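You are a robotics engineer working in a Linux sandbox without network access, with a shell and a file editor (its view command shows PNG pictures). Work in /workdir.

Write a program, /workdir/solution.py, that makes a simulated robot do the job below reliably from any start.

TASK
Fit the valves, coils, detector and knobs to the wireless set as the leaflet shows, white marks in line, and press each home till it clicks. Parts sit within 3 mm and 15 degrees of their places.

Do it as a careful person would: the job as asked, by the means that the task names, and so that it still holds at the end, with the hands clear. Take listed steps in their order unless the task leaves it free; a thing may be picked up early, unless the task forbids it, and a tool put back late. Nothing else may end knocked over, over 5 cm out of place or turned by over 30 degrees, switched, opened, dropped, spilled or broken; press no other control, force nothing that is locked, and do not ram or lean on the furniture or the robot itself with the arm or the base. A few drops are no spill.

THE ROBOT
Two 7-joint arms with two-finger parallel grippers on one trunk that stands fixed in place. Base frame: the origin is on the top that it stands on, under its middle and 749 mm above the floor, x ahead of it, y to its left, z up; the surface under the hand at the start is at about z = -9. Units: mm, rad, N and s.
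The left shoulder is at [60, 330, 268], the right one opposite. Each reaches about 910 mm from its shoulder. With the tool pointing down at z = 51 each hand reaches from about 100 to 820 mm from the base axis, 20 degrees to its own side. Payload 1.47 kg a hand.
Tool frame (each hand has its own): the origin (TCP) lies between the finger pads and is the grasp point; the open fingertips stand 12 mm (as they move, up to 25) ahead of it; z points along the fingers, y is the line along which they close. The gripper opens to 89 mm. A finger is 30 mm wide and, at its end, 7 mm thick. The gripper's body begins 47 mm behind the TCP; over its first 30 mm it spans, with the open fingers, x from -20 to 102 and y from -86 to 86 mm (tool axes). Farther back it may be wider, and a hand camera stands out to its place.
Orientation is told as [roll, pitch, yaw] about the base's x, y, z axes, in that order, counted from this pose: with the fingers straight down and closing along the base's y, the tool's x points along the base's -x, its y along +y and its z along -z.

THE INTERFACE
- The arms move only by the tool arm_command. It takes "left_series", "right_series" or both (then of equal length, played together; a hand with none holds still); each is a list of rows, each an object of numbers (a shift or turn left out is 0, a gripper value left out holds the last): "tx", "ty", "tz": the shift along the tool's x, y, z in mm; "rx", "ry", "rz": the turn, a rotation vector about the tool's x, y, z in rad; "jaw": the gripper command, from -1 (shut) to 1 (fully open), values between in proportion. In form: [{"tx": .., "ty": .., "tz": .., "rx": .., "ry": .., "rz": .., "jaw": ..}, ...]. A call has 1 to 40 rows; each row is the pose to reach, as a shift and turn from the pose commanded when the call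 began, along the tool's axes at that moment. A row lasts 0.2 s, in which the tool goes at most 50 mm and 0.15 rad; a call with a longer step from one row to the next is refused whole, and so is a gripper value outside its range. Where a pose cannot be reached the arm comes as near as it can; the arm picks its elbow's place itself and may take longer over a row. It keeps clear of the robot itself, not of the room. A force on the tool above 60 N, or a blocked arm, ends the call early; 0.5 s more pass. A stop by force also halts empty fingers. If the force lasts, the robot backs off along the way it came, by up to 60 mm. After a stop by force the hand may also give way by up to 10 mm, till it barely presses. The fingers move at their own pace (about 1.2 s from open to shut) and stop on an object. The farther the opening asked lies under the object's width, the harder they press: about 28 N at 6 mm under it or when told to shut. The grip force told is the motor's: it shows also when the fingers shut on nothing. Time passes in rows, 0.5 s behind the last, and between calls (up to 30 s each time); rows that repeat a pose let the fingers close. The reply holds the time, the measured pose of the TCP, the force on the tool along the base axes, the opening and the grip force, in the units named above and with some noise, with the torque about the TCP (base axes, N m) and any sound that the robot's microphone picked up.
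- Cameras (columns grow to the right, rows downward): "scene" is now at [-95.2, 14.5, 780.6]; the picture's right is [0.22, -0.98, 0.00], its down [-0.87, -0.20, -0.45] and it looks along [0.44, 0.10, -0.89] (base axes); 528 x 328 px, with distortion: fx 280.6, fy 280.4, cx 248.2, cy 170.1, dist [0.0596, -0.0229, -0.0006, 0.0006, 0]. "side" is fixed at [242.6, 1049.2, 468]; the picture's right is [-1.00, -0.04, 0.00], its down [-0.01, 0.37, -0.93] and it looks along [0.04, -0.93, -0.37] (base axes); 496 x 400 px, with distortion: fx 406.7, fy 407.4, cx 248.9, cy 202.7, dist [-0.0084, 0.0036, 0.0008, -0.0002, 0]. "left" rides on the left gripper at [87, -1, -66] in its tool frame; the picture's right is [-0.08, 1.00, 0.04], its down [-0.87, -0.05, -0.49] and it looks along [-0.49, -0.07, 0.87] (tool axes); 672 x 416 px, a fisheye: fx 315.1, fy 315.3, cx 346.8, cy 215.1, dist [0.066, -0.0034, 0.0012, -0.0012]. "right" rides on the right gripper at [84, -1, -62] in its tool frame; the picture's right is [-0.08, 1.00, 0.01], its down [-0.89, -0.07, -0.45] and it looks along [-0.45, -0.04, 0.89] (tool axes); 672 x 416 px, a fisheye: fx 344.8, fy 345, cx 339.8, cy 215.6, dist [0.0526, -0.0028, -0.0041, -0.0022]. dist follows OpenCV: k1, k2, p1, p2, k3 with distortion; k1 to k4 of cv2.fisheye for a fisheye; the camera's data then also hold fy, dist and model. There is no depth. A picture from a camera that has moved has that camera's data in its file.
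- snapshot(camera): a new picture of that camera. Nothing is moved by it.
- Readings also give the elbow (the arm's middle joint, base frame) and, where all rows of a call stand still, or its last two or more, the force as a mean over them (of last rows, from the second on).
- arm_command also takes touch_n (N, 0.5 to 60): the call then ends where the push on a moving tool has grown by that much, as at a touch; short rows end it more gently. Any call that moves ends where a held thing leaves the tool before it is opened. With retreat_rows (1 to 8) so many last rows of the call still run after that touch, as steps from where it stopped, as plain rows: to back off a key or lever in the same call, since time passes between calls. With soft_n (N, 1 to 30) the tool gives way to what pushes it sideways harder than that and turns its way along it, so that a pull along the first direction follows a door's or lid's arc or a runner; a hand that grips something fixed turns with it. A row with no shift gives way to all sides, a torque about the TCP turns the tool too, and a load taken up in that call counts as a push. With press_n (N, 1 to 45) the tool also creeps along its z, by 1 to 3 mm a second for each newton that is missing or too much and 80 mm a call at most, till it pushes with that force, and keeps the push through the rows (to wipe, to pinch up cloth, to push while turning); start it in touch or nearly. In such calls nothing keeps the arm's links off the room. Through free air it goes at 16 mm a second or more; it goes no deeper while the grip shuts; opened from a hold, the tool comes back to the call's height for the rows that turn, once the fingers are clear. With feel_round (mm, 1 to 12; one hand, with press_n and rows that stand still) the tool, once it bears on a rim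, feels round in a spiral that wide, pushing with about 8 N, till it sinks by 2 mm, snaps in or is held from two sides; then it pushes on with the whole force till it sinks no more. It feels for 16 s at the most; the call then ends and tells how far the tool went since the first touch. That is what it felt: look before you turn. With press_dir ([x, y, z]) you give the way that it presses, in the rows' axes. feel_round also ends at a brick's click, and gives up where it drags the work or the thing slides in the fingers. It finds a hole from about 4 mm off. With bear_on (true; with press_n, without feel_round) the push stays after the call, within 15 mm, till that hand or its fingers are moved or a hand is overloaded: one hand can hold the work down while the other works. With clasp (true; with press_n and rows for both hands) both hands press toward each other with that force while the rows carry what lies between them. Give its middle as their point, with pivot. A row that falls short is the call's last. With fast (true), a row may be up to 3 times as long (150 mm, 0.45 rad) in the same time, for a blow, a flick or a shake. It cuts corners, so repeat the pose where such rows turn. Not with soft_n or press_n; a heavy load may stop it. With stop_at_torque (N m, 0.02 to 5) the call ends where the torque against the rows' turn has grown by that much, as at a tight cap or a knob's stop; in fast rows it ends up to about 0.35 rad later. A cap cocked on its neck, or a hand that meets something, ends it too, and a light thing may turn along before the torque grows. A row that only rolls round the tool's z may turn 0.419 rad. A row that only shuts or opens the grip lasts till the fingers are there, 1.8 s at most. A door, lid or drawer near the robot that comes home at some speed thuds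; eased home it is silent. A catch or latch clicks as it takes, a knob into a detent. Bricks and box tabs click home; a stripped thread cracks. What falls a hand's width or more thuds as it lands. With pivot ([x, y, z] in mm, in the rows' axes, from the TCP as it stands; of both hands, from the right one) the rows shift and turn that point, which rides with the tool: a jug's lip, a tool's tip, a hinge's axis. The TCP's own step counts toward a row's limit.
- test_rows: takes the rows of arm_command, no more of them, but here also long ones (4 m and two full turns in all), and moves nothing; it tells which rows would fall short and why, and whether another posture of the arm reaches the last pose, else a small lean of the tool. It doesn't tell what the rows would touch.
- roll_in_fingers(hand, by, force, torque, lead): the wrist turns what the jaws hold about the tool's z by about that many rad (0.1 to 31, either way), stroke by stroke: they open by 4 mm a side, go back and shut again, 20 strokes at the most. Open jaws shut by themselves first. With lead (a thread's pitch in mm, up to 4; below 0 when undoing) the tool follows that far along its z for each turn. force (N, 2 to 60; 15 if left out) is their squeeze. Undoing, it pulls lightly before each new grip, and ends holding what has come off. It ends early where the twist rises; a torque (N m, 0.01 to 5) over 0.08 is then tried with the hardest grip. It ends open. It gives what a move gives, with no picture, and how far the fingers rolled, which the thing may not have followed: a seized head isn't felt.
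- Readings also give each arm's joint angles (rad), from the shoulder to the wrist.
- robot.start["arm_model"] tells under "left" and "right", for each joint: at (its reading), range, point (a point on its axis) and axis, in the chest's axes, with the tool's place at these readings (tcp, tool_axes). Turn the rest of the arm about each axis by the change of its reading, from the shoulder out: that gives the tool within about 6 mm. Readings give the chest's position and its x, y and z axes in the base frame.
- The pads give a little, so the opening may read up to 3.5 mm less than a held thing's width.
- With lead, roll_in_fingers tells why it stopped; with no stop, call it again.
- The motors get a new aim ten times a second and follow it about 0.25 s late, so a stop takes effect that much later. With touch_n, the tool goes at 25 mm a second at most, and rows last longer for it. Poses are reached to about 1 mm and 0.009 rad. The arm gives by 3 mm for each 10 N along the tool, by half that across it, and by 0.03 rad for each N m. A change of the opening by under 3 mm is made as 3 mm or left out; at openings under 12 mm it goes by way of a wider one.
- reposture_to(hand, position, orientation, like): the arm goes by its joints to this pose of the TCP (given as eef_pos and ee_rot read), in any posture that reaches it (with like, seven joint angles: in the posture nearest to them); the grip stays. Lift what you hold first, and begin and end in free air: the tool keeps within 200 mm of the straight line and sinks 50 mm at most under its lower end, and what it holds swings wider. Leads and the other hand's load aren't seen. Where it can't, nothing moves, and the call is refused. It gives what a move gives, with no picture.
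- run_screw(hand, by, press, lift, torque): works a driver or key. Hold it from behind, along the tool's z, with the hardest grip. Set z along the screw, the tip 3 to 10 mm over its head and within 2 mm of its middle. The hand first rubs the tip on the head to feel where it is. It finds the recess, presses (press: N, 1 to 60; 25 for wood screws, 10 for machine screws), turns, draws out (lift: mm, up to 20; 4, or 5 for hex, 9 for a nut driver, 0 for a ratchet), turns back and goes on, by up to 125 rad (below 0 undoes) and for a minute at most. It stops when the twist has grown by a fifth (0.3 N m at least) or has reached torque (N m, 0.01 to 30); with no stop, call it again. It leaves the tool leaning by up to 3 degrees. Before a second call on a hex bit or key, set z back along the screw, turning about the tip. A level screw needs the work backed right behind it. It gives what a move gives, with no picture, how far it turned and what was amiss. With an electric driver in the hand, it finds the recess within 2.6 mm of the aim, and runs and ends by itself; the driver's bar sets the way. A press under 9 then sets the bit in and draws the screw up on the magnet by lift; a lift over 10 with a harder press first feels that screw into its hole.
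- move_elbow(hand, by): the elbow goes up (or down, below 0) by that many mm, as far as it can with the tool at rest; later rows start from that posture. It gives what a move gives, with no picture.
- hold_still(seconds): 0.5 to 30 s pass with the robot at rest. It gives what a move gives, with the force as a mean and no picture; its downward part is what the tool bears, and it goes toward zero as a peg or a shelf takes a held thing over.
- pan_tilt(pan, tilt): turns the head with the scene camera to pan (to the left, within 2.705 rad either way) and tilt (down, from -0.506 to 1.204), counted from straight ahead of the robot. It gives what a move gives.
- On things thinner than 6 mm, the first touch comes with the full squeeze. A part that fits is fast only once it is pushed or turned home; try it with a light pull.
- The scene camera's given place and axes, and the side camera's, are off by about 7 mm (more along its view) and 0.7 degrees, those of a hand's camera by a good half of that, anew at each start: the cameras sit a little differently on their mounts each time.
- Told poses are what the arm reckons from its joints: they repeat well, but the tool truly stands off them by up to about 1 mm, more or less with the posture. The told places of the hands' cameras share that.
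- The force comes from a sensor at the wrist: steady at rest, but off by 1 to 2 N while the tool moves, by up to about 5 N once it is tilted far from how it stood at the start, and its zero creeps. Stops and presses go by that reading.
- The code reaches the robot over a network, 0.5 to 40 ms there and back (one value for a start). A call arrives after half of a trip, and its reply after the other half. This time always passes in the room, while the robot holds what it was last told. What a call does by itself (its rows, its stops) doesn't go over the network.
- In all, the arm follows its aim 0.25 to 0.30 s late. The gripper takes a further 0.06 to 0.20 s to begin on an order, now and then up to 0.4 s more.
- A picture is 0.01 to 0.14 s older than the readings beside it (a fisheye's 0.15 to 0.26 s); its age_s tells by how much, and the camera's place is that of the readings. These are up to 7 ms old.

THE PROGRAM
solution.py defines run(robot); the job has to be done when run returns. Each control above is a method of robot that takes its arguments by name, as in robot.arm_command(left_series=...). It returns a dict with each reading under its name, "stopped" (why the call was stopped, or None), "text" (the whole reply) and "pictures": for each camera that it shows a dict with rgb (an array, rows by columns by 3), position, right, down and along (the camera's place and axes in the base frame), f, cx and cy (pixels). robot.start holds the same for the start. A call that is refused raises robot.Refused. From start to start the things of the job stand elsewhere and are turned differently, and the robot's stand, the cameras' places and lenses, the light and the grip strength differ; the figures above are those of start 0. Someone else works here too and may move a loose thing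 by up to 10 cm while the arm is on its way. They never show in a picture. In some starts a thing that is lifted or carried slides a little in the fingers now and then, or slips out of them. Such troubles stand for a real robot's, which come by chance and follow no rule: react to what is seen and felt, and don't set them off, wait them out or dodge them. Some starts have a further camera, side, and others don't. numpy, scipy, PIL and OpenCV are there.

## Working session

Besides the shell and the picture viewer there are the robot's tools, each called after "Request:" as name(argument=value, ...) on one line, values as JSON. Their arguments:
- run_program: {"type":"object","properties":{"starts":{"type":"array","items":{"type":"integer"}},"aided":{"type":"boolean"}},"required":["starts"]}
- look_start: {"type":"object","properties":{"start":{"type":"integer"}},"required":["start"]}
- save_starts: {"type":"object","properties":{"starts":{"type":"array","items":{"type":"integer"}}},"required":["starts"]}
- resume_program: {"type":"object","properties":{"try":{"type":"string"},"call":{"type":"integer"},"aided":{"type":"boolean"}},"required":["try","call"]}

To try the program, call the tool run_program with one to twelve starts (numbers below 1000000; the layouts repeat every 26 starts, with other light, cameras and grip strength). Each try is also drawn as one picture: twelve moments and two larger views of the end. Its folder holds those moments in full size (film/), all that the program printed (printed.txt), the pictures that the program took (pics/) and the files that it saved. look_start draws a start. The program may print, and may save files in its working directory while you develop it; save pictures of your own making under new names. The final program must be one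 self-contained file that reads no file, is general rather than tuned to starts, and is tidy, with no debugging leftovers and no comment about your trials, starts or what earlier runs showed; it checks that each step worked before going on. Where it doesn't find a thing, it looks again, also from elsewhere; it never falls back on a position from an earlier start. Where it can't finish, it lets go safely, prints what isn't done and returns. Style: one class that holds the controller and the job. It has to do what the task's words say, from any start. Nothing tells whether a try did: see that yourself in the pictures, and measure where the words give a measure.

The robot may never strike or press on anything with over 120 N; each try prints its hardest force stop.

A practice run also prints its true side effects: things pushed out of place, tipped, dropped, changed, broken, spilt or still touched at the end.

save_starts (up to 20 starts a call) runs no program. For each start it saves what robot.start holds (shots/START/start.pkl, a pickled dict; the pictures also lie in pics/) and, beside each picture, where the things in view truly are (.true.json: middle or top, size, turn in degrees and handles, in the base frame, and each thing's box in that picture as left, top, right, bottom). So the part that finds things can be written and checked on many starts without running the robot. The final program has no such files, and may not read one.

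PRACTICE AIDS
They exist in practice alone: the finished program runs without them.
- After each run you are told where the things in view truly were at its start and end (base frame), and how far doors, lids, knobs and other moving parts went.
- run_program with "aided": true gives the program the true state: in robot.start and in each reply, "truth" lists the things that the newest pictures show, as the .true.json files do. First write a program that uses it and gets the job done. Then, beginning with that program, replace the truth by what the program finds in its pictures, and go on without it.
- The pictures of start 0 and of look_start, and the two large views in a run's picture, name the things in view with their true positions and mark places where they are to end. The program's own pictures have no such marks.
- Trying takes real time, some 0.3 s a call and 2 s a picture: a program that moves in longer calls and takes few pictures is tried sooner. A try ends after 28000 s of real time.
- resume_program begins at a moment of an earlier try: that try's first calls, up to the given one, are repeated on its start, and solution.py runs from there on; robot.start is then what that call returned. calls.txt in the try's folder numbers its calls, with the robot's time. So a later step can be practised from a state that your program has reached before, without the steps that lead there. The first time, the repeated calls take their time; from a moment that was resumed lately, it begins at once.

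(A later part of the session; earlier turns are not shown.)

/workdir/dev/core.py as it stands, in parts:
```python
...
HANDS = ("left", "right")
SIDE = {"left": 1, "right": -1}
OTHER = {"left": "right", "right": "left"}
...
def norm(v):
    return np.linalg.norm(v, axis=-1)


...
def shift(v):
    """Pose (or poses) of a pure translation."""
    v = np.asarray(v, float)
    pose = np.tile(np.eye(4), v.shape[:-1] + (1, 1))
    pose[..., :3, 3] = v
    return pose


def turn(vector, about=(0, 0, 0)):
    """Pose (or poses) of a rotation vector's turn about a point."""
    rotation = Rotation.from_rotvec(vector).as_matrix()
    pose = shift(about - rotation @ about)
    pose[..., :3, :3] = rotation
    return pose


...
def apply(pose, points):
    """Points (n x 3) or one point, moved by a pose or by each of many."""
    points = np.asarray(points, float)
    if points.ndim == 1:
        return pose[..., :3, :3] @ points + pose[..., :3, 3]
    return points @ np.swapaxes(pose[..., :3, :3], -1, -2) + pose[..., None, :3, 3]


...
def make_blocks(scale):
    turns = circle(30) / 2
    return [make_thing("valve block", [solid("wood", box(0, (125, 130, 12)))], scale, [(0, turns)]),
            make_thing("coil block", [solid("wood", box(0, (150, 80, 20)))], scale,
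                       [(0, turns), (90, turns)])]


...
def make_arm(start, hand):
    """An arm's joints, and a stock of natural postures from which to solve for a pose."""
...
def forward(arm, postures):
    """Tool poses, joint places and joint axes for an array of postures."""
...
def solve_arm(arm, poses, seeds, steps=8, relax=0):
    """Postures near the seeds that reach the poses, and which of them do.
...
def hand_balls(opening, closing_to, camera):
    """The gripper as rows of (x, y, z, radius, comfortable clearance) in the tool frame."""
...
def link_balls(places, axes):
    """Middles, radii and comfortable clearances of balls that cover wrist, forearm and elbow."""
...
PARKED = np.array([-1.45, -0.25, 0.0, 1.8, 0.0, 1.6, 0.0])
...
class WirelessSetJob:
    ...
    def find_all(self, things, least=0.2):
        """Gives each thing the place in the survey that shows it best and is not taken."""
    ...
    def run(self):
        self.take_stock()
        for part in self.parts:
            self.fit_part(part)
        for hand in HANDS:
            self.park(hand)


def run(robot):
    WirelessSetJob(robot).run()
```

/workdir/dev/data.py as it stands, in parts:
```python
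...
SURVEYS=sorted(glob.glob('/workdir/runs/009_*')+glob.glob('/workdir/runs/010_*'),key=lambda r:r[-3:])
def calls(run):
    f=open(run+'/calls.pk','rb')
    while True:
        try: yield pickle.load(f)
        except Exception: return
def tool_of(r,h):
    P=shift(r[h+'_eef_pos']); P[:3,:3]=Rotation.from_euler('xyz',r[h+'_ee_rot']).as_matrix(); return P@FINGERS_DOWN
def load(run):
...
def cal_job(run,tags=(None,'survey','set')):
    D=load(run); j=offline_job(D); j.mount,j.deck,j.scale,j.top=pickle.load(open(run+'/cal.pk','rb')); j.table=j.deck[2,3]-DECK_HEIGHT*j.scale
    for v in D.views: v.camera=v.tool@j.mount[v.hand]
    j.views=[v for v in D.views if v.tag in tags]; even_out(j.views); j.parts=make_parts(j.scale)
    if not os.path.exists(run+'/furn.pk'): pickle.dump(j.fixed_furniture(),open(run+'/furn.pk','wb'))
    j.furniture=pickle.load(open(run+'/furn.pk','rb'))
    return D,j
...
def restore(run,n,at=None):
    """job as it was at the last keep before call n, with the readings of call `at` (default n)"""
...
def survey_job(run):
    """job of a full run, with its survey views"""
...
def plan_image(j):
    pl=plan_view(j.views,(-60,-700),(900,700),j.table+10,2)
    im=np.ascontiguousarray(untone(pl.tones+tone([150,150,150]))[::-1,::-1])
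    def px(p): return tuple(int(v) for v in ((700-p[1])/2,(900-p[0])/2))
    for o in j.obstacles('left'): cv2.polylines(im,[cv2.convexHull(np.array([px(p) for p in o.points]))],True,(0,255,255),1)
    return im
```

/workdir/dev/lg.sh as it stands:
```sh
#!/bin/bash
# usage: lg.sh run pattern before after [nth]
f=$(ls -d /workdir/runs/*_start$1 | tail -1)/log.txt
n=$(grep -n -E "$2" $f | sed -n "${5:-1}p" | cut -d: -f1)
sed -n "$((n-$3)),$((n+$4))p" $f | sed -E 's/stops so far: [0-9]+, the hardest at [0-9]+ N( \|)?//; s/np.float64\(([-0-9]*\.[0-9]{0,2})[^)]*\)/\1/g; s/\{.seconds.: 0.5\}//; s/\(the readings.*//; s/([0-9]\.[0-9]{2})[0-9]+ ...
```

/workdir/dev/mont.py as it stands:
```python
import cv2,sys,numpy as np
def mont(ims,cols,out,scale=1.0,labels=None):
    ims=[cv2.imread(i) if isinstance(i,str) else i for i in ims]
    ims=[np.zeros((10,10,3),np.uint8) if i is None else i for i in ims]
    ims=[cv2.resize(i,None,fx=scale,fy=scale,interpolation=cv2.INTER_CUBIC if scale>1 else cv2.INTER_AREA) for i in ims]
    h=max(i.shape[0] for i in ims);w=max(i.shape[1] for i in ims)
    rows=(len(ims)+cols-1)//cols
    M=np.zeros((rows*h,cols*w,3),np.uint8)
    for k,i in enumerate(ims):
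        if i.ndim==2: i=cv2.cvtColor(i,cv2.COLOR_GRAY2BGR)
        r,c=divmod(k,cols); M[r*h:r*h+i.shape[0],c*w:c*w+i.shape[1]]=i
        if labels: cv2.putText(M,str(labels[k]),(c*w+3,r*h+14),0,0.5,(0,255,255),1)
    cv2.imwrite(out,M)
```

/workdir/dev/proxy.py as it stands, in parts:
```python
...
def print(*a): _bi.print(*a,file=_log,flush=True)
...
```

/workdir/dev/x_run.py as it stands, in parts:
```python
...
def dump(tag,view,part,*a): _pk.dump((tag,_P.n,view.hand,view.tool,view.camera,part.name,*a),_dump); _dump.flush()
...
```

```bash
cd /workdir/dev; W=200 ./lg.sh 142 TROUBLE 14 6 1; echo; W=200 ./lg.sh 146 TROUBLE 12 8 1; echo;  W=200 ./lg.sh 147 TROUBLE 8 8 1; echo;  W=200 ./lg.sh 149 TROUBLE 8 8 1
```

```text
  #144 swing/glide/follow l t223.1 p[384.6, -83.6, 167.0] F[0.6, -0.1, 0.1] w25.9 g23.0  
  #145 <genexpr>/swing/glide left hand would fall short: row 32, 33, 34, 35 (row 32: the arm would meet the other arm; short by 4.0 mm and 0.0 rad; no clear posture reaches the last pose from here; it
  #146 rise/move/follow l t223.9 p[384.4, -83.6, 206.2] F[0.3, -0.2, 0.2] w25.9 g23.8  
  #147 travel/<genexpr>/swing REFUSED it found no way there; nothing moved
  #149 swing/glide/follow l t229.8 p[315.2, -161.2, 178.3] F[0.5, 0.0, 0.1] w25.9 g23.6  
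  #150 <genexpr>/swing/glide left hand would fall short: row 24, 25, 26 (row 24: the arm would meet the other arm; short by 6.0 mm and 0.0 rad; no clear posture reaches the last pose from here; it doe
  #151 rise/move/follow l t230.7 p[314.6, -160.9, 217.4] F[0.3, 0.1, 0.3] w25.9 g23.6  
  #152 travel/<genexpr>/swing REFUSED it found no way there; nothing moved
  #154 swing/glide/follow l t235.4 p[274.8, -195.3, 201.2] F[0.3, 0.0, 0.2] w25.9 g23.3  
  #155 <genexpr>/swing/glide left hand would fall short: row 14, 15, 16, 17, 18, 19, 20, 21 (row 14: the arm would meet the other arm; short by 4.0 mm and 0.0 rad; no clear posture reaches the last po
  #156 rise/move/follow l t236.5 p[274.3, -194.9, 241.3] F[0.4, 0.1, -0.1] w25.9 g23.4  
  #157 travel/<genexpr>/swing REFUSED it found no way there; nothing moved
  #159 swing/glide/follow l t241.3 p[252.6, -210.3, 233.1] F[0.3, 0.0, 0.3] w25.9 g23.8  
  #160 <genexpr>/swing/glide left hand would fall short: row 12, 13, 14, 15, 16, 17, 18, 19, 20, 21 (row 12: the arm would meet the other arm; short by 4.0 mm and 0.0 rad; no clear posture reaches the
TROUBLE tuning knob the left arm finds no way to its goal
GOAL tuning knob True 0.6 [ 219.36 -231.97   58.8 ]
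  #161 rise/move/follow l t242.4 p[252.3, -209.8, 272.9] F[0.4, 0.2, -0.1] w25.9 g23.6  
  #162 travel/<genexpr>/swing l t243.6 p[331.2, -27.9, 357.6] F[0.8, 0.0, 0.2] w25.9 g24.2  
  #163 travel/<genexpr>/swing REFUSED it found no way there; nothing moved
  #165 swing/glide/follow l t249.6 p[299.5, -140.3, 243.7] F[0.6, 0.1, 0.6] w25.9 g24.0  
  #166 <genexpr>/swing/glide left hand would fall short: row 22, 23, 24, 25, 26 (row 22: the arm would meet the other arm; short by 5.0 mm and 0.01 rad; no clear posture reaches the last pose from her

  #263 press/move/follow l t369.0 p[306.7, 154.9, 107.3] F[-3.4, 2.1, 39.6] w39.6 g22.4  heard: snap
PRESS crystal detector [-3.19  2.19 39.86] -4.07
  #264 press/move/follow l t370.6 p[306.4, 154.9, 107.4] F[-2.0, 0.7, 3.4] w39.6 g22.1  
  #265 insert/let_go/set_jaw l t372.4 p[306.3, 154.9, 107.5] F[-0.3, 0.1, -0.1] w48.8 g0.0  
  #266 rise/move/follow l t373.9 p[306.0, 154.8, 162.2] F[-0.3, 0.1, -0.2] w48.8 g0.1  
  #267 rise/move/follow l t375.0 p[306.0, 155.2, 202.1] F[-0.3, 0.0, -0.3] w48.8 g0.0  
  #268 travel/<genexpr>/swing l t377.4 p[247.2, 463.4, 112.2] F[-0.6, -0.2, 0.2] w48.8 g0.1  
  #269 locate/look_at/look l t378.5 p[247.7, 463.3, 112.5] F[-0.2, -0.1, -0.2] w48.8 g0.0  
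  #270 locate/look_at/look snap left
spot purple coil [0.79, 0.5, 0.16, -0.02] [-0.12 -0.92  0.  ]
PLAN purple coil left True 3.2 (25, 2.0) [191.54 448.31   1.24] [292.15 224.87  71.66]
  #271 fit_part/take/set_jaw l t380.1 p[247.7, 463.3, 112.4] F[0.0, -0.1, -0.2] w54.8 g0.2  
TROUBLE purple coil the left arm finds no way to its goal
  #272 rise/move/follow l t383.9 p[247.7, 463.1, 153.1] F[-0.2, -0.3, -0.2] w54.8 g0.0   cpu 2.4
  #273 travel/<genexpr>/swing l t384.9 p[247.6, 462.1, 112.6] F[0.0, -0.2, -0.1] w54.8 g0.0  
  #274 locate/look_at/look l t385.9 p[247.7, 462.1, 112.9] F[0.0, -0.3, -0.2] w54.8 g0.0  
  #275 locate/look_at/look snap left
spot purple coil [0.8, 0.5, 0.17, -0.02] [-0.13 -0.06  0.  ]
PLAN purple coil left True 6.2 (25, 5.0) [191.41 448.24   1.24] [292.15 224.87  71.66]
  #276 fit_part/take/set_jaw l t387.8 p[247.8, 462.1, 112.9] F[0.0, -0.3, -0.1] w54.8 g0.1   cpu 0.9
  #277 rise/move/follow l t390.5 p[247.1, 461.7, 312.7] F[-0.7, -0.2, 0.0] w54.8 g0.0   cpu 1.1

  #227 travel/<genexpr>/swing l t332.7 p[493.7, 209.7, 494.0] F[0.0, -0.2, 0.0] w34.9 g0.0  
  #228 <genexpr>/swing/swing l t334.2 p[410.3, 568.1, 444.4] F[-0.6, 0.0, 0.0] w34.9 g0.0  
  #229 travel/<genexpr>/swing l t335.8 p[106.0, 720.1, 401.6] F[-1.0, 0.2, 0.0] w34.9 g0.1  
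  #230 rise/move/follow r t337.0 p[106.9, -719.5, 481.8] F[0.2, -0.5, 0.2] w51.7 g0.0  
  #231 travel/<genexpr>/swing r t340.9 p[-205.5, -542.3, 175.6] F[-0.2, -1.2, 0.4] w51.7 g0.0  
  #232 <genexpr>/swing/swing r t342.5 p[-156.4, -215.9, 237.1] F[-0.2, -1.2, 0.2] w51.7 g0.1  
  #233 travel/<genexpr>/swing r t344.1 p[64.3, -193.5, 358.0] F[-0.3, -1.2, 0.0] w51.7 g0.1  
  #234 travel/move/follow r t346.8 p[65.6, -194.0, 199.5] F[-0.3, -0.9, 0.5] w51.7 g0.0  right hand out of reach, approached as far as the arm can: row 7 (row 7: the arm would meet the robot's body; s
TROUBLE crystal detector the right arm finds no way to its goal
  #235 rise/move/follow r t349.5 p[66.6, -193.0, 479.9] F[-0.3, -1.0, 0.2] w51.7 g0.1  
  #236 travel/<genexpr>/swing r t351.5 p[-229.4, -308.2, 310.1] F[-0.3, -0.7, 0.3] w51.7 g0.1  
  #237 <genexpr>/swing/swing r t353.9 p[-171.7, -582.1, 252.9] F[-0.1, -0.7, 0.0] w51.7 g0.1  
  #238 travel/<genexpr>/swing r t355.7 p[107.4, -719.6, 402.5] F[0.3, -0.5, 0.0] w51.7 g0.0  
  #239 rise/move/follow l t357.8 p[107.0, 720.5, 441.4] F[-0.4, -0.1, 0.0] w34.9 g0.1  
  #240 <genexpr>/swing/swing l t359.7 p[481.5, 494.2, 400.6] F[-0.7, 0.2, -0.1] w34.9 g0.2  
  #241 travel/<genexpr>/swing l t362.3 p[449.2, 11.1, 360.3] F[-0.6, -0.1, -0.1] w34.9 g0.1  
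  #242 travel/<genexpr>/swing l t364.4 p[150.1, -159.4, 115.0] F[-0.4, -0.2, 0.1] w34.9 g0.0  

  #167 <genexpr>/swing/glide right hand would fall short: row 24, 25 (row 24: the arm would meet the robot's body; short by 5.0 mm and 0.0 rad; no clear posture reaches the last pose from here)
  #168 rise/move/follow r t242.0 p[321.2, 221.0, 286.4] F[0.6, 0.9, 0.1] w31.5 g0.1  
  #169 travel/<genexpr>/swing REFUSED it found no way there; nothing moved
  #170 <genexpr>/swing/glide right hand would fall short: row 27, 28, 29, 30, 31 (row 27: the arm would meet the other arm; short by 5.0 mm and 0.0 rad; no clear posture reaches the last pose from her
  #171 rise/move/follow r t243.2 p[322.0, 221.6, 325.9] F[0.9, 0.8, -0.2] w31.5 g0.1  
  #172 travel/<genexpr>/swing r t244.3 p[313.8, 263.8, 216.8] F[1.2, 1.0, 0.0] w31.5 g0.0  
  #173 travel/<genexpr>/swing REFUSED it found no way there; nothing moved
  #174 <genexpr>/swing/glide right hand would fall short: row 18, 19, 20, 21, 22, 23, 24 (row 18: the arm would meet the other arm; short by 7.0 mm and 0.0 rad; no clear posture reaches the last pose 
TROUBLE small knob the right arm finds no way to its goal
  #175 rise/move/follow r t245.9 p[314.0, 263.3, 256.1] F[0.8, 1.0, -0.1] w31.5 g0.0  
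  #176 swing/swing/swing r t247.4 p[573.7, -19.7, 311.5] F[0.5, 0.0, -0.3] w31.5 g0.0  
  #177 <genexpr>/swing/swing r t248.8 p[596.8, -383.5, 358.9] F[0.1, 0.6, 0.1] w31.5 g0.1  
  #178 travel/<genexpr>/swing r t250.8 p[106.2, -719.7, 401.4] F[0.3, 0.5, -0.4] w31.5 g0.1  
  #179 <genexpr>/swing/swing l t253.2 p[291.5, 516.1, 248.5] F[0.7, -0.5, 0.2] w34.5 g0.1  
  #180 travel/<genexpr>/swing l t255.6 p[206.7, 307.4, 117.9] F[0.2, -0.4, 0.9] w34.5 g0.0  
  #181 locate/look_at/look l t256.6 p[206.7, 307.4, 118.0] F[0.4, -0.4, 0.9] w34.5 g0.1  
  #182 locate/look_at/look snap left
```

```bash
cd /workdir/dev; cat > tself.py <<'E'
from data import *
import re
def rows_poses(aim,rows): return np.array([aim@shift([r.get(k,0) for k in('tx','ty','tz')])@turn([r.get(k,0) for k in('rx','ry','rz')]) for r in rows])
def one(run):
    bad=[];good=[]
    for i,(n,kw,r) in enumerate(calls(run)):
        if n=='start': st=r; arms={h:make_arm(r,h) for h in HANDS}
        if not isinstance(r,dict): continue
        m=re.search(r'\(row (\d+): the arm would meet ([a-z\' ]+); short by ([\d.]+)',r.get('text',''))
        if m:
            h='left' if 'left_series' in kw else 'right'; P=rows_poses(tool_of(last,h),kw[h+'_series']); q=np.array([last[h+'_joint angles']])
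            for p in P[:int(m[1])]: q,ok=solve_arm(arms[h],p[None],q)
            if n=='arm_command': q=np.array([r[h+'_joint angles']])
            bad.append((run[-3:],i,h,m[2],n,q[0],np.array(last[OTHER[h]+'_joint angles']),st['head pan, tilt'][0]))
        if 'left_eef_pos' in r:
            last=r; good.append((run[-3:],i,r['left_joint angles'],r['right_joint angles'],st['head pan, tilt'][0]))
    return bad,good
if __name__=='__main__':
    R=Pool(2).map(one,[r for r in sorted(glob.glob('/workdir/runs/01[1356789]_*')) if os.path.exists(r+'/calls.pk')])
    pickle.dump((sum([r[0] for r in R],[]),sum([r[1] for r in R],[])),open('self.pk','wb'))
E
OMP_NUM_THREADS=1 python3 tself.py; cat > tmp.py <<'E'
from data import *
bad,good=pickle.load(open('self.pk','rb'))
j,p=restore(142,200)
print(j.arms['left'].points,j.arms['left'].limits)
print(forward(j.arms['right'],PARKED[None])[1])
for s,i,h,why,n,q,qo,pan in bad:
    T,pl,ax=forward(j.arms[h],q[None]); m=np.array([1,SIDE[h],1])
    print(s,i,h[0],why[-5:],n[0],'tcp',(T[0,:3,3]*m).round(),'z',(T[0,:3,2]*m).round(1),'cam',((T[0]@j.mount[h])[:3,3]*m).round(),'wr',(pl[0,5]*m).round(),'el',(pl[0,3]*m).round(),q[[1,3,5]].round(1))
E
OMP_NUM_THREADS=1 python3 tmp.py | awk 'NR<18 || NR%2==0' | cut -c1-190
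```

```text
[[ 59.8 330.1 268. ]
 [ 59.8 330.1 268. ]
 [ 34.9 344.  559.6]
 [ 80.4 318.3 564.8]
 [383.6 146.9 519.7]
 [383.6 146.9 519.7]
 [449.8 109.5 422.8]
 [449.9 109.5 273. ]] [[-3.05 -2.02 -3.05 -0.05 -3.05 -1.66 -3.05]
 [ 3.05  2.06  3.05  3.16  3.05  3.11  3.05]]
[[[  59.8  -329.9   268.  ]
  [  59.8  -329.9   268.  ]
  [  51.05 -258.    551.95]
  [  57.14 -308.47  564.88]
  [  98.2  -646.77  649.45]
  [  98.2  -646.77  649.45]
  [ 107.33 -721.39  551.82]]]
106 688 r r arm a tcp [ 216. -206.  170.] z [-0.4 -0.  -0.9] cam [ 202. -277.  263.] wr [ 293. -129.  404.] el [179. 189. 501.] [0.5 1.6 1.2]
106 691 r r arm a tcp [ 216. -206.  169.] z [-0.4 -0.  -0.9] cam [ 202. -277.  263.] wr [ 294. -129.  403.] el [180. 188. 501.] [0.5 1.6 1.2]
106 702 r r arm a tcp [ 149. -200.  192.] z [-0.  -0.1 -1. ] cam [  60. -199.  269.] wr [ 151. -102.  431.] el [117. 229. 542.] [0.2 1.9 0.9]
130 205 r r arm t tcp [ 166. -247.  230.] z [-0.2 -0.4 -0.9] cam [ 217. -143.  249.] wr [183. -78. 424.] el [123. 246. 546.] [0.2 2.  0.6]
132 399 l r arm t tcp [ 280. -275.  145.] z [-0. -0. -1.] cam [ 205. -322.  218.] wr [ 263. -202.  392.] el [158. 126. 461.] [0.7 1.3 1.2]
132 407 l r arm t tcp [ 291. -288.  197.] z [ 0. -0. -1.] cam [ 213. -334.  267.] wr [ 257. -206.  439.] el [139. 124. 468.] [0.7 1.2 1.2]
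132 433 l r arm a tcp [ 254. -277.  188.] z [ 0.2 -0.3 -0.9] cam [ 181. -196.  224.] wr [ 213. -130.  396.] el [152. 194. 516.] [0.4 1.8 0.7]
132 461 l r arm a tcp [ 251. -293.  135.] z [-0.  0. -1.] cam [ 185. -353.  207.] wr [ 245. -218.  382.] el [179. 121. 444.] [0.8 1.3 1.2]
135 152 r r arm t tcp [ 260. -274.  178.] z [-0.2 -0.  -1. ] cam [ 190. -267.  273.] wr [ 298. -199.  423.] el [186. 133. 452.] [0.7 1.2 1.3]
135 158 r r arm t tcp [ 262. -271.  207.] z [-0.3 -0.  -1. ] cam [ 193. -264.  302.] wr [ 303. -194.  450.] el [186. 137. 456.] [0.7 1.1 1.4]
135 167 r r arm t tcp [ 251. -217.  204.] z [-0.1 -0.2 -1. ] cam [ 191. -260.  295.] wr [ 250. -107.  438.] el [129. 209. 531.] [0.3 1.8 1. ]
135 175 r r arm t tcp [ 253. -226.  183.] z [-0.2 -0.1 -1. ] cam [ 198. -275.  276.] wr [ 259. -122.  420.] el [142. 193. 520.] [0.4 1.7 1. ]
135 185 r r arm t tcp [ 247. -260.  143.] z [-0.3 -0.1 -0.9] cam [ 213. -315.  242.] wr [ 295. -166.  379.] el [173. 148. 475.] [0.6 1.5 1.1]
135 194 r r arm t tcp [ 247. -259.  182.] z [-0.4 -0.1 -0.9] cam [ 215. -315.  280.] wr [ 300. -167.  417.] el [172. 154. 480.] [0.6 1.4 1.2]
135 329 l r arm t tcp [ 184. -179.  296.] z [-0.2 -0.2 -1. ] cam [ 264. -222.  366.] wr [194. -56. 523.] el [ 81. 274. 560.] [0.  1.9 1.1]
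135 351 l r arm a tcp [ 174. -242.  176.] z [-0.7 -0.2 -0.7] cam [ 166. -244.  290.] wr [ 320. -120.  351.] el [270. 214. 445.] [0.8 1.7 1.1]
142 145 l r arm t tcp [ 244. -218.  197.] z [-0.2 -0.1 -1. ] cam [ 183. -246.  290.] wr [ 267. -124.  436.] el [139. 192. 520.] [0.4 1.7 1.1]
142 155 l r arm t tcp [ 245. -218.  197.] z [-0.3 -0.1 -1. ] cam [ 184. -248.  290.] wr [ 270. -127.  438.] el [140. 189. 518.] [0.4 1.6 1.1]
142 166 l r arm t tcp [ 240. -217.  168.] z [-0.2 -0.1 -1. ] cam [ 175. -248.  256.] wr [ 257. -128.  409.] el [146. 188. 515.] [0.4 1.7 1. ]
142 174 l r arm t tcp [ 252. -208.  214.] z [-0.2 -0.  -1. ] cam [ 184. -242.  300.] wr [ 263. -127.  460.] el [142. 197. 521.] [0.4 1.6 1.2]
142 182 l r arm t tcp [ 241. -209.  275.] z [-0.2 -0.1 -1. ] cam [ 178. -242.  365.] wr [ 265. -126.  518.] el [130. 198. 525.] [0.4 1.5 1.4]
142 193 l r arm t tcp [ 236. -201.  264.] z [-0.2 -0.1 -1. ] cam [ 174. -231.  356.] wr [ 258. -116.  506.] el [103. 198. 531.] [0.3 1.6 1.3]
142 203 l r arm t tcp [ 258. -228.  196.] z [-0.2 -0.1 -1. ] cam [ 198. -263.  287.] wr [ 274. -146.  440.] el [118. 161. 506.] [0.5 1.5 1.2]
142 217 l r arm t tcp [ 255. -231.  218.] z [-0.3 -0.1 -1. ] cam [ 196. -264.  311.] wr [ 276. -144.  460.] el [117. 165. 509.] [0.5 1.5 1.3]
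143 444 r r arm t tcp [ 234. -289.  289.] z [-0.1 -0.4 -0.9] cam [ 254. -177.  317.] wr [ 224. -121.  485.] el [132. 214. 533.] [0.3 1.7 0.8]
143 792 r  body a tcp [166. 406.  43.] z [-0.2  0.3 -0.9] cam [160. 296.  85.] wr [265. 277. 244.] el [117. 317. 560.] [ 0.   2.9 -0.6]
143 822 r  body a tcp [166. 406.  37.] z [-0.2  0.3 -0.9] cam [160. 296.  79.] wr [261. 273. 237.] el [126. 318. 558.] [ 0.1  2.9 -0.6]
147 234 r  body a tcp [ 66. 194. 200.] z [ 0.9 -0.1 -0.4] cam [ 37. 202. 314.] wr [-126.  264.  358.] el [111. 456. 533.] [0.6 2.9 1.7]
147 278 r  body a tcp [ 68. 192. 254.] z [ 0.8 -0.1 -0.6] cam [ 60. 198. 372.] wr [-175.  185.  342.] el [ 30. 367. 562.] [-0.2  2.6 -1.4]
148 211 r r arm t tcp [ 230. -272.  128.] z [-0.5  0.1 -0.9] cam [ 186. -271.  237.] wr [ 335. -222.  358.] el [229. 112. 380.] [1.1 1.  1.5]
148 227 r r arm a tcp [ 216. -280.   97.] z [-0.5  0.1 -0.9] cam [ 174. -276.  207.] wr [ 315. -236.  331.] el [198.  92. 381.] [1.  1.  1.5]
148 375 l r arm t tcp [ 171. -189.  150.] z [-0.2  0.3 -0.9] cam [ 273. -222.  192.] wr [ 209. -192.  406.] el [123. 138. 487.] [0.6 1.5 1.5]
148 380 l r arm t tcp [ 179. -182.  270.] z [-0.2  0.3 -0.9] cam [ 280. -216.  313.] wr [ 215. -182.  526.] el [119. 155. 501.] [0.5 1.2 1.8]
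148 393 l r arm t tcp [ 202. -201.  262.] z [-0.1  0.2 -1. ] cam [ 299. -228.  317.] wr [ 219. -189.  519.] el [136. 151. 494.] [0.5 1.2 1.7]
148 397 l r arm t tcp [ 198. -201.  270.] z [-0.1  0.2 -1. ] cam [ 296. -228.  324.] wr [ 218. -189.  528.] el [135. 151. 493.] [0.5 1.2 1.7]
149 164 r  body t tcp [ 167. -303.   89.] z [-0.5  0.  -0.9] cam [ 283. -300.  108.] wr [ 266. -232.  316.] el [189.  99. 405.] [0.9 1.2 1.2]
149 170 r r arm t tcp [ 183. -301.  111.] z [-0.5 -0.  -0.9] cam [ 299. -298.  132.] wr [ 279. -230.  340.] el [190. 103. 410.] [0.9 1.1 1.3]
149 192 r  body t tcp [ 162. -305.   86.] z [-0.5 -0.  -0.9] cam [ 278. -300.  104.] wr [ 254. -236.  317.] el [153.  87. 412.] [0.9 1.2 1.3]
149 202 r r arm t tcp [ 174. -301.  105.] z [-0.5 -0.  -0.9] cam [ 291. -294.  121.] wr [ 269. -232.  334.] el [157.  90. 416.] [0.9 1.2 1.3]
149 223 l  body t tcp [164. 303.  96.] z [-0.7 -0.  -0.7] cam [278. 307.  83.] wr [285. 313. 324.] el [ 31. 357. 563.] [-0.3  2.8  1.4]
149 231 l  body a tcp [160. 304. 132.] z [-0.7  0.  -0.7] cam [274. 303. 120.] wr [280. 315. 360.] el [ -6. 375. 555.] [-0.4  2.8  1.5]
149 250 r r arm t tcp [ 178. -292.  121.] z [-0.4 -0.3 -0.9] cam [ 275. -227.  140.] wr [ 251. -158.  329.] el [212. 165. 463.] [0.7 1.6 0.8]
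149 259 r r arm t tcp [ 201. -291.  152.] z [-0.4 -0.2 -0.9] cam [ 297. -228.  179.] wr [ 260. -169.  372.] el [179. 156. 478.] [0.6 1.5 1. ]
152 773 r  body a tcp [ 84. 424.  59.] z [-0.  -0.6 -0.8] cam [ 79. 542.  57.] wr [ 17. 555. 271.] el [-234.  313.  309.] [-1.4  2.8  1.8]
152 775 r  body a tcp [ 83. 424.  63.] z [-0.  -0.6 -0.8] cam [ 79. 541.  61.] wr [ 17. 555. 276.] el [-234.  312.  311.] [-1.4  2.8  1.8]
152 801 r  body t tcp [105. 432.  91.] z [-0.9  0.1 -0.5] cam [132. 458. 203.] wr [281. 393. 276.] el [ 93. 323. 564.] [-0.1  2.8  1.4]
152 813 r  body t tcp [104. 435.  94.] z [-0.9  0.2 -0.5] cam [132. 454. 206.] wr [282. 388. 274.] el [ 95. 324. 564.] [-0.1  2.8  1.4]
152 830 r  body t tcp [101. 435. 100.] z [-0.9  0.1 -0.5] cam [127. 457. 212.] wr [279. 398. 283.] el [ 86. 315. 564.] [-0.1  2.8  1.4]
152 838 r  body t tcp [103. 436.  96.] z [-0.9  0.1 -0.5] cam [131. 454. 209.] wr [282. 390. 276.] el [ 93. 322. 564.] [-0.1  2.8  1.4]
152 856 r  body t tcp [102. 434.  93.] z [-0.9  0.1 -0.5] cam [130. 453. 206.] wr [281. 391. 274.] el [ 95. 324. 564.] [-0.1  2.8  1.4]
152 868 r  body t tcp [105. 435.  94.] z [-0.9  0.2 -0.5] cam [134. 454. 206.] wr [284. 388. 273.] el [ 96. 327. 563.] [-0.1  2.8  1.4]
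152 886 r  body t tcp [103. 436.  95.] z [-0.9  0.1 -0.5] cam [130. 455. 208.] wr [281. 389. 277.] el [ 95. 307. 563.] [-0.1  2.8  1.4]
152 898 r  body t tcp [103. 435.  91.] z [-0.9  0.2 -0.5] cam [131. 453. 204.] wr [282. 386. 271.] el [ 99. 318. 563.] [-0.1  2.8  1.4]
```

```bash
cd /workdir/dev; cat > tmp.py <<'E'
from data import *
bad,good=pickle.load(open('self.pk','rb'))
j,p=restore(142,200)
def seg(P,a,b):
    t=np.clip((P-a)@(b-a)/((b-a)@(b-a)),0,1); return P-a-t[...,None]*(b-a)
def gaps(h,q,qo,w=45):
    T,pl,ax=forward(j.arms[h],q[None]); b=hand_balls(w,w,j.mount[h]); M=apply(T[0],b[:,:3]); R=b[:,3]
    m,r,_=link_balls(pl,ax); o=[]
    po=forward(j.arms[OTHER[h]],qo[None])[1][0]
    for name,a,c,k in (('own',pl[0,0]*(1,1,0),pl[0,0],2),('oth',po[0]*(1,1,0),po[0],6),('upp',po[0],po[3],6),('ownupp',pl[0,0],pl[0,3],0)):
        P=np.r_[M,m[0,:k]]; v=seg(P,a,c); d=norm(v)-np.r_[R,r[:k]]; i=d.argmin()
        o.append((round(d[i]),name,(b[i,:4].round().astype(int).tolist() if i<len(b) else f'L{i-len(b)}'),round(P[i,2]),round(np.degrees(np.arctan2(v[i,1],v[i,0])))))
    return sorted(o,key=lambda x:x[0])
seen=set()
for s,i,h,why,n,q,qo,pan in bad:
    g=gaps(h,q,qo); k=(s,g[0][0]//4,g[0][1],str(g[0][2]))
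    if k in seen: continue
    seen.add(k); print(s,i,h[0],why[-4:],n[0],g[0],g[1][:2])
print('GOOD')
out=[]
for s,i,ql,qr,pan in good[::2]:
    for h,q,qo in (('left',ql,qr),('right',qr,ql)):
        if abs(np.array(q)-PARKED)[:6].max()<0.35: continue
        out.append((gaps(h,np.array(q),np.array(qo))[0],s,i,h[0]))
seen=set()
for g,s,i,h in sorted(out,key=lambda x:x[0][0]):
    k=(s,g[1],str(g[2]))
    if k in seen: continue
    seen.add(k); print(g,s,i,h)
    if len(seen)>45: break
E
OMP_NUM_THREADS=1 python3 tmp.py
```

```text
106 688 r  arm a (128, 'oth', [96, 5, -83, 24], 273, -19) (128, 'upp')
106 702 r  arm a (104, 'oth', [8, 50, -38, 14], 235, -45) (104, 'upp')
106 1112 l body a (76, 'own', [-5, -30, 23, 0], 262, 171) (76, 'ownupp')
130 205 r  arm t (102, 'oth', [-15, 30, 23, 0], 217, -47) (114, 'upp')
132 394 l  arm t (108, 'oth', [95, 1, -80, 24], 217, 0) (118, 'upp')
132 399 l  arm t (117, 'oth', [95, 1, -80, 24], 227, 2) (123, 'upp')
132 404 l  arm t (127, 'oth', [95, 1, -80, 24], 275, 1) (127, 'upp')
132 429 l  arm a (130, 'upp', [8, -51, -72, 16], 365, 15) (149, 'oth')
132 433 l  arm a (130, 'oth', [8, -51, -72, 16], 257, 18) (131, 'upp')
132 450 l  arm t (101, 'upp', [95, 1, -80, 24], 352, -13) (124, 'oth')
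132 461 l  arm a (100, 'oth', [95, 1, -80, 24], 215, -12) (111, 'upp')
133 536 l  arm a (121, 'upp', [95, 1, -80, 24], 281, 32) (122, 'oth')
135 152 r  arm t (118, 'upp', [96, 5, -83, 24], 283, -26) (119, 'oth')
135 155 r  arm t (118, 'oth', [96, 5, -83, 24], 270, -26) (118, 'upp')
135 158 r  arm t (123, 'upp', [96, 5, -83, 24], 312, -26) (130, 'oth')
135 171 r  arm t (125, 'oth', [96, 5, -83, 24], 270, -18) (125, 'upp')
135 185 r  arm t (130, 'oth', [96, 5, -83, 24], 251, -5) (131, 'upp')
135 189 r  arm t (131, 'upp', [96, 5, -83, 24], 335, -1) (144, 'oth')
135 194 r  arm t (132, 'upp', [96, 5, -83, 24], 290, -4) (133, 'oth')
135 329 l  arm t (140, 'upp', [-8, 50, -38, 14], 346, 52) (161, 'oth')
135 335 l  arm a (114, 'upp', [8, 50, -38, 14], 307, 50) (122, 'oth')
135 351 l  arm a (110, 'oth', [15, -30, 23, 0], 171, 28) (114, 'upp')
139 695 l body a (70, 'own', [95, 1, -80, 24], 279, -105) (70, 'ownupp')
142 145 l  arm t (121, 'upp', [95, 1, -80, 24], 299, 33) (125, 'oth')
142 150 l  arm t (112, 'oth', [95, 1, -80, 24], 262, 35) (112, 'upp')
142 160 l  arm t (115, 'upp', [95, 1, -80, 24], 337, 32) (133, 'oth')
142 171 l  arm t (117, 'oth', [95, 1, -80, 24], 269, 36) (117, 'upp')
142 182 l  arm t (117, 'upp', [95, 1, -80, 24], 374, 34) (155, 'oth')
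142 196 l  arm t (108, 'upp', [95, 1, -80, 24], 402, 33) (167, 'oth')
142 203 l  arm t (126, 'upp', [95, 1, -80, 24], 296, 25) (129, 'oth')
143 444 r  arm t (125, 'upp', [-8, 50, -38, 14], 325, -24) (137, 'oth')
143 446 r  arm a (129, 'upp', [-8, 51, -72, 16], 384, -10) (150, 'oth')
143 792 r body a (72, 'own', [8, -51, -72, 16], 121, -38) (99, 'ownupp')
147 142 r  arm a (109, 'oth', [96, 5, -83, 24], 226, -21) (116, 'upp')
147 234 r body a (70, 'own', [8, 50, -38, 14], 223, 103) (81, 'ownupp')
147 278 r body a (71, 'own', [-8, 50, -38, 14], 270, 104) (71, 'ownupp')
147 323 r  arm t (133, 'upp', [96, 5, -83, 24], 339, -18) (148, 'oth')
148 211 r  arm t (116, 'oth', [96, 5, -83, 24], 247, -25) (117, 'upp')
148 227 r  arm a (103, 'oth', [96, 5, -83, 24], 217, -25) (113, 'upp')
148 372 l  arm t (117, 'oth', [-8, 51, -72, 16], 239, 34) (119, 'upp')
148 375 l  arm t (115, 'oth', [-8, 51, -72, 16], 207, 33) (119, 'upp')
148 380 l  arm t (124, 'upp', [-8, 51, -72, 16], 327, 33) (131, 'oth')
148 388 l  arm t (118, 'upp', [-56, 15, -119, 6], 467, 46) (161, 'oth')
148 393 l  arm t (126, 'upp', [-56, 15, -119, 6], 382, 39) (138, 'oth')
148 395 l  arm t (123, 'upp', [-56, 15, -119, 6], 385, 40) (135, 'oth')
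148 414 l  arm a (101, 'oth', [-8, 51, -72, 16], 223, 54) (107, 'upp')
149 164 r body t (83, 'oth', [-15, -30, 23, 0], 76, 2) (121, 'upp')
149 170 r  arm t (99, 'oth', [-15, -30, 23, 0], 98, 1) (123, 'upp')
149 174 r  arm t (117, 'oth', [-15, -24, 23, 0], 134, -2) (129, 'upp')
149 192 r body t (78, 'oth', [-15, -24, 23, 0], 73, 0) (119, 'upp')
149 202 r  arm t (90, 'oth', [-15, -24, 23, 0], 92, -3) (121, 'upp')
149 208 r  arm t (113, 'oth', [-15, -30, 23, 0], 160, -19) (127, 'upp')
149 223 l body t (75, 'own', [-15, -30, 23, 0], 91, 1) (139, 'ownupp')
149 230 l body a (72, 'own', [-15, -24, 23, 0], 125, -1) (121, 'ownupp')
149 245 r body t (77, 'oth', [-15, 24, 23, 0], 79, -30) (115, 'upp')
149 250 r  arm t (97, 'oth', [-15, 30, 23, 0], 107, -32) (118, 'upp')
149 254 r  arm t (117, 'oth', [-15, 24, 23, 0], 139, -31) (122, 'upp')
149 259 r  arm t (118, 'oth', [-15, 30, 23, 0], 138, -27) (126, 'upp')
151 312 l body a (65, 'own', [95, 1, -80, 24], 219, -99) (78, 'ownupp')
152 773 r body a (68, 'own', [-15, 24, 23, 0], 51, -91) (145, 'ownupp')
152 774 r body a (67, 'own', [-15, 24, 23, 0], 54, -90) (143, 'ownupp')
152 796 r body t (65, 'own', [8, 50, -38, 14], 165, -45) (116, 'ownupp')
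152 801 r body t (68, 'own', [8, 50, -38, 14], 132, -43) (137, 'ownupp')
152 833 r body t (63, 'own', [8, 50, -38, 14], 169, -45) (112, 'ownupp')
153 246 r  arm a (120, 'upp', [-8, -51, -72, 16], 380, -63) (149, 'oth')
GOOD
(65, 'own', [95, 1, -80, 24], 168, 54) 106 87 l
(65, 'own', [95, 1, -80, 24], 219, -99) 151 312 l
(67, 'own', [-15, 24, 23, 0], 55, -91) 152 775 r
(69, 'oth', [15, 30, 23, 0], 96, -87) 106 1119 r
(69, 'own', [95, 1, -80, 24], 171, -105) 139 701 l
(69, 'own', [-56, 15, -119, 6], 144, -81) 149 275 l
(69, 'ownupp', [95, 1, -80, 24], 299, -100) 151 314 l
(70, 'own', [8, 50, -38, 14], 223, 103) 147 234 r
(71, 'oth', [-56, -15, -88, 6], 163, -85) 116 155 r
(71, 'own', [-8, 50, -38, 14], 270, 104) 147 278 r
(72, 'own', [8, -51, -72, 16], 149, -39) 143 791 r
(73, 'own', [-15, -24, 23, 0], 127, -1) 149 229 l
(74, 'own', [-8, 51, -72, 16], 127, 106) 116 557 r
(74, 'own', [96, 5, -83, 24], 173, 127) 131 426 r
(75, 'own', 'L0', 100, -78) 116 355 r
(77, 'own', [95, 1, -80, 24], 213, 26) 135 206 l
(78, 'own', [-15, -30, 23, 0], 123, -94) 142 279 l
(79, 'own', [-15, -22, 23, 0], 106, -77) 152 769 r
(80, 'oth', [-8, 50, -38, 14], 168, -61) 116 145 r
(81, 'oth', [96, 5, -83, 24], 138, -38) 116 123 r
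(81, 'own', [8, -50, -38, 14], 176, -46) 143 832 r
(81, 'own', [8, 50, -38, 14], 208, -47) 152 831 r
(82, 'own', [8, 50, -38, 14], 119, 61) 145 496 r
(84, 'ownupp', [8, -50, -38, 14], 332, -31) 143 802 r
(85, 'own', [8, -50, -38, 14], 172, 168) 106 833 l
(85, 'own', [95, 1, -80, 24], 196, -32) 111 454 l
(85, 'ownupp', [96, 5, -83, 24], 323, 138) 131 429 r
(85, 'oth', [96, 5, -83, 24], 203, -101) 151 346 r
(85, 'own', [-15, -24, 23, 0], 106, -91) 152 780 r
(86, 'own', [-8, 50, -38, 14], 153, -3) 130 178 l
(87, 'oth', [0, 0, -250, 50], 127, -86) 137 255 r
(87, 'ownupp', [-56, 15, -88, 6], 329, -94) 149 280 l
(88, 'oth', [8, -50, -38, 14], 151, -80) 151 329 r
(89, 'oth', [96, 5, -83, 24], 211, -45) 106 1225 r
(89, 'oth', [-15, 30, 23, 0], 106, -53) 130 207 r
(89, 'own', [8, -50, -38, 14], 170, 167) 144 295 l
(90, 'own', 'L0', 149, 9) 111 447 l
(90, 'own', [-15, 30, 23, 0], 114, -65) 152 848 r
(91, 'oth', [0, 0, -250, 50], 106, -86) 111 200 r
(91, 'own', [15, -30, 23, 0], 143, 150) 144 298 l
(93, 'own', [-5, -30, 23, 0], 267, 173) 144 293 l
(94, 'own', [-15, -30, 23, 0], 323, 164) 106 1111 l
(95, 'own', [-8, -50, -38, 14], 150, 12) 139 239 l
(96, 'oth', [8, -51, -72, 16], 157, -57) 106 716 r
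(98, 'own', [-8, 50, -38, 14], 175, -54) 131 85 l
(98, 'own', [-15, -30, 23, 0], 21, -78) 131 93 l
```

```bash
cd /workdir/dev; cat t17.py; cat > tmp.py <<'E'
from data import *
ims=[plan_image(survey_job(s)) for s in (143,146,153,152)]
cv2.imwrite('v/a.png',np.vstack([np.hstack(ims[:2]),np.hstack(ims[2:])]))
E
OMP_NUM_THREADS=1 python3 tmp.py; ls v | head -3
```

```text
from data import *
ims=[]
for s in sys.argv[1:]:
    run=[r for r in SURVEYS if r.endswith(s)][0]
    D,j=cal_job(run); j.find_all([]); true_parts(D,j)
    pl=plan_view(j.views,(-60,-700),(900,700),j.table+10,2)
    im=np.ascontiguousarray(untone(pl.tones+tone([150,150,150]))[::-1,::-1])
    def px(p): return tuple(int(v) for v in ((700-p[1])/2,(900-p[0])/2))
    for o in j.obstacles('left'):
        cv2.polylines(im,[cv2.convexHull(np.array([px(p) for p in o.points]))],True,(0,255,255),1)
    for p in j.parts: cv2.putText(im,p.name[:8],px(p.pose[:3,3]),0,.4,(0,0,255))
    ims.append(im)
cv2.imwrite('../v/a.png',np.hstack(ims))ls: cannot access 'v': No such file or directory
```

View /workdir/dev/v/a.png

```text
The path /workdir/dev/v/a.png does not exist. Please provide a valid path.
```

```bash
cd /workdir/dev; sed -i "s#'v/a.png'#'../v/a.png'#" tmp.py; OMP_NUM_THREADS=1 python3 tmp.py
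```

```text
(no output)
```

View /workdir/v/a.png

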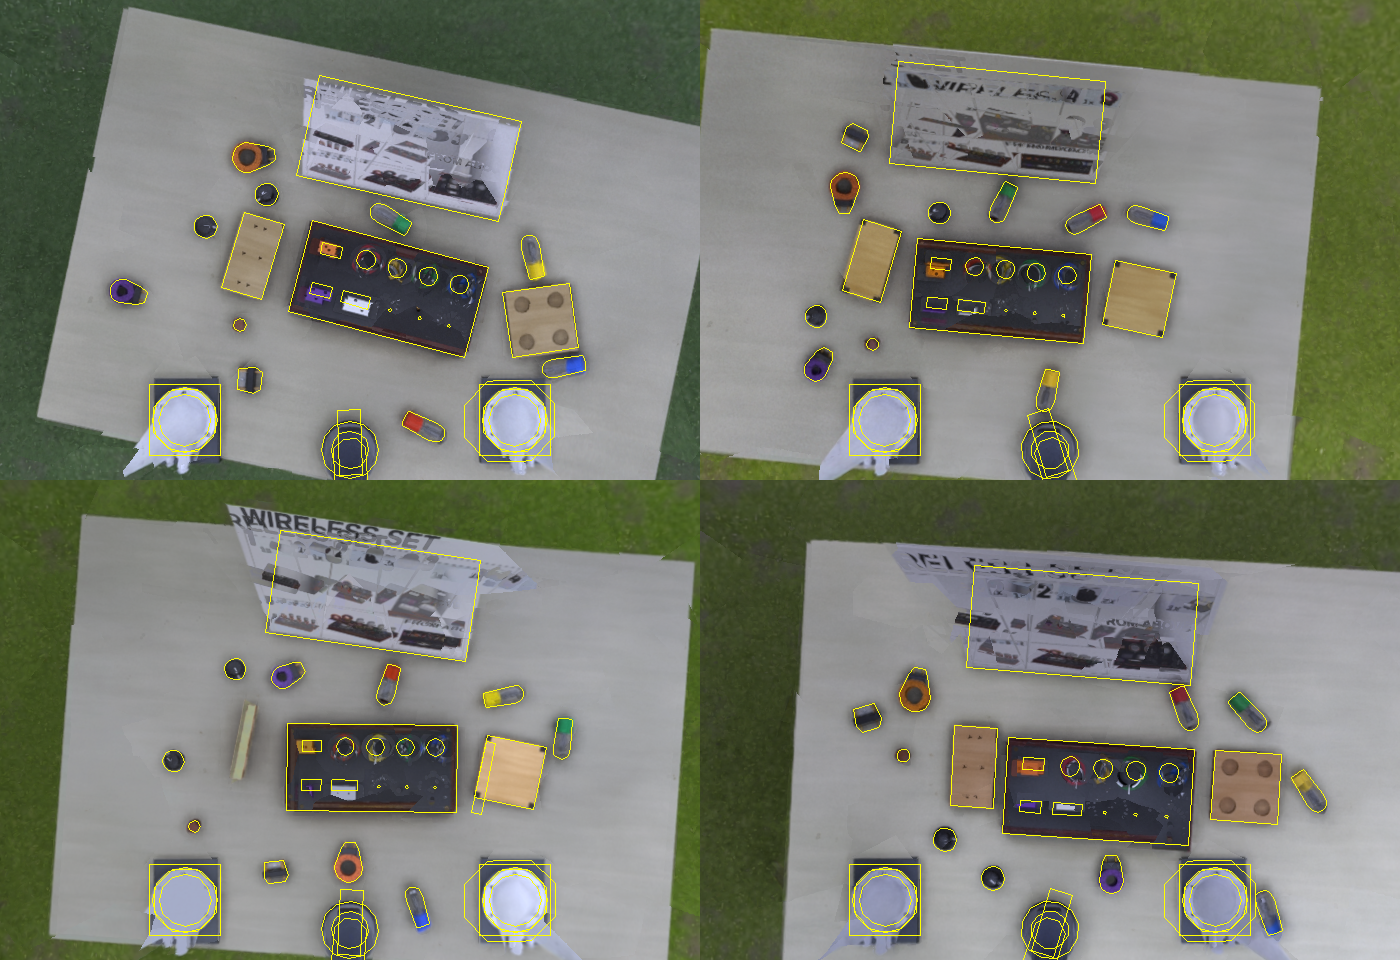

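```bash
cd /workdir/dev; cat > tblk.py <<'E'
from data import *
def one(run):
    try:
        if os.path.exists(run+'/cal.pk'): D,j=cal_job(run); T=D.truth
        else:
            j=survey_job(run.split('/')[-1]); T={}
            for i,(n,kw,r) in enumerate(calls(run)):
                if i>110: break
                if isinstance(r,dict):
                    for t in r.get('truth') or []: T.setdefault(t['name'],t)
    except Exception as e: return run[-3:]+' '+repr(e)
    for p in j.parts: p.pose=None
    B=make_blocks(j.scale); j.find_all(B); o=run[-12:]
    for b in B:
        t=T.get(b.name)
        if t is None: o+=f' | {b.name[0]} ?'; continue
        good=[x[0] for x in b.dbg if norm(x[1]-t['centre'])<12]; bad=[x[0] for x in b.dbg if norm(x[1]-t['centre'])>=12]
        e=norm(apply(b.pose,b.middle)-t['centre']) if b.pose is not None else -1
        o+=f" | {b.name[0]} tilt{t['tilt']:.0f} good {max(good,default=0):.2f} bad {max(bad,default=0):.2f} err {e:.0f}"
    return o
R=SURVEYS+sorted(glob.glob('/workdir/runs/01[1356789]_*'))
for l in Pool(2).imap(one,[r for r in R if len(sys.argv)<2 or r[-3:] in sys.argv]): print(l,flush=True)
E
OMP_NUM_THREADS=1 timeout 570 python3 tblk.py
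```

```text
009_start104 | v tilt0 good 0.86 bad 0.12 err 1 | c tilt0 good 0.73 bad 0.22 err 1
009_start105 | v tilt0 good 0.39 bad 0.09 err 4 | c tilt0 good 0.78 bad 0.33 err 1
009_start106 | v tilt0 good 0.93 bad 0.12 err 1 | c tilt0 good 0.85 bad 0.28 err 2
009_start108 | v tilt180 good 0.82 bad 0.13 err 1 | c tilt180 good 0.85 bad 0.25 err 1
009_start109 | v tilt0 good 0.89 bad 0.14 err 2 | c tilt0 good 0.91 bad 0.40 err 1
009_start110 | v tilt180 good 0.78 bad 0.08 err 1 | c tilt0 good 0.77 bad 0.21 err 1
009_start111 | v tilt0 good 0.90 bad 0.09 err 1 | c tilt0 good 0.82 bad 0.24 err 1
009_start112 | v tilt0 good 0.69 bad 0.17 err 2 | c ?
009_start113 | v tilt0 good 0.87 bad 0.15 err 0 | c tilt0 good 0.88 bad 0.33 err 0
010_start114 | v tilt180 good 0.81 bad 0.06 err 1 | c tilt0 good 0.79 bad 0.24 err 0
009_start115 | v tilt0 good 0.80 bad 0.09 err 1 | c tilt0 good 0.80 bad 0.21 err 2
009_start116 | v tilt0 good 0.85 bad 0.14 err 2 | c tilt0 good 0.87 bad 0.33 err 2
009_start117 | v tilt0 good 0.83 bad 0.10 err 1 | c tilt0 good 0.78 bad 0.32 err 1
010_start118 | v tilt0 good 0.86 bad 0.10 err 1 | c tilt0 good 0.88 bad 0.27 err 2
010_start119 | v tilt180 good 0.83 bad 0.08 err 1 | c tilt0 good 0.83 bad 0.28 err 1
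010_start120 | v ? | c tilt180 good 0.71 bad 0.20 err 1
010_start121 | v tilt180 good 0.84 bad 0.12 err 1 | c tilt0 good 0.86 bad 0.32 err 0
010_start122 | v tilt0 good 0.74 bad 0.12 err 2 | c tilt0 good 0.85 bad 0.31 err 1
010_start123 | v tilt0 good 0.49 bad 0.09 err 1 | c tilt0 good 0.93 bad 0.29 err 1
010_start124 | v tilt0 good 0.71 bad 0.08 err 0 | c tilt0 good 0.83 bad 0.26 err 1
010_start125 | v tilt0 good 0.88 bad 0.10 err 0 | c tilt90 good 0.83 bad 0.47 err 1
010_start126 | v tilt0 good 0.89 bad 0.12 err 1 | c tilt0 good 0.89 bad 0.22 err 1
010_start127 | v ? | c tilt90 good 0.89 bad 0.54 err 1
010_start129 | v tilt180 good 0.84 bad 0.08 err 1 | c tilt90 good 0.75 bad 0.13 err 0
106 IndexError('list index out of range')
111 IndexError('list index out of range')
116 IndexError('list index out of range')
013_start130 | v tilt0 good 0.83 bad 0.09 err 1 | c tilt0 good 0.71 bad 0.29 err 1
013_start131 | v tilt0 good 0.46 bad 0.09 err 4 | c tilt0 good 0.82 bad 0.30 err 2
013_start132 | v tilt0 good 0.79 bad 0.09 err 0 | c tilt0 good 0.77 bad 0.20 err 2
013_start133 | v tilt0 good 0.91 bad 0.11 err 0 | c tilt90 good 0.81 bad 0.25 err 1
013_start135 | v tilt0 good 0.88 bad 0.08 err 1 | c tilt0 good 0.91 bad 0.37 err 0
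013_start137 | v tilt0 good 0.78 bad 0.08 err 1 | c tilt0 good 0.87 bad 0.23 err 1
013_start139 | v tilt0 good 0.89 bad 0.13 err 2 | c tilt0 good 0.89 bad 0.27 err 1
015_start142 | v tilt0 good 0.90 bad 0.11 err 1 | c tilt0 good 0.91 bad 0.27 err 0
015_start143 | v tilt0 good 0.39 bad 0.06 err 3 | c tilt0 good 0.75 bad 0.20 err 1
015_start144 | v tilt0 good 0.67 bad 0.20 err 2 | c tilt0 good 0.70 bad 0.19 err 0
015_start145 | v tilt180 good 0.60 bad 0.06 err 1 | c tilt0 good 0.58 bad 0.27 err 1
015_start146 | v ? | c tilt180 good 0.82 bad 0.37 err 0
015_start147 | v tilt180 good 0.72 bad 0.07 err 1 | c tilt0 good 0.62 bad 0.19 err 1
015_start148 | v tilt0 good 0.78 bad 0.13 err 1 | c tilt0 good 0.93 bad 0.42 err 1
015_start149 | v tilt0 good 0.56 bad 0.11 err 3 | c tilt0 good 0.89 bad 0.38 err 1
015_start150 | v tilt0 good 0.88 bad 0.12 err 1 | c tilt0 good 0.89 bad 0.38 err 1
015_start151 | v tilt0 good 0.81 bad 0.10 err 3 | c tilt90 good 0.90 bad 0.50 err 1
015_start152 | v tilt0 good 0.85 bad 0.15 err 2 | c tilt0 good 0.92 bad 0.22 err 2
015_start153 | v ? | c tilt90 good 0.00 bad 0.21 err 480
```

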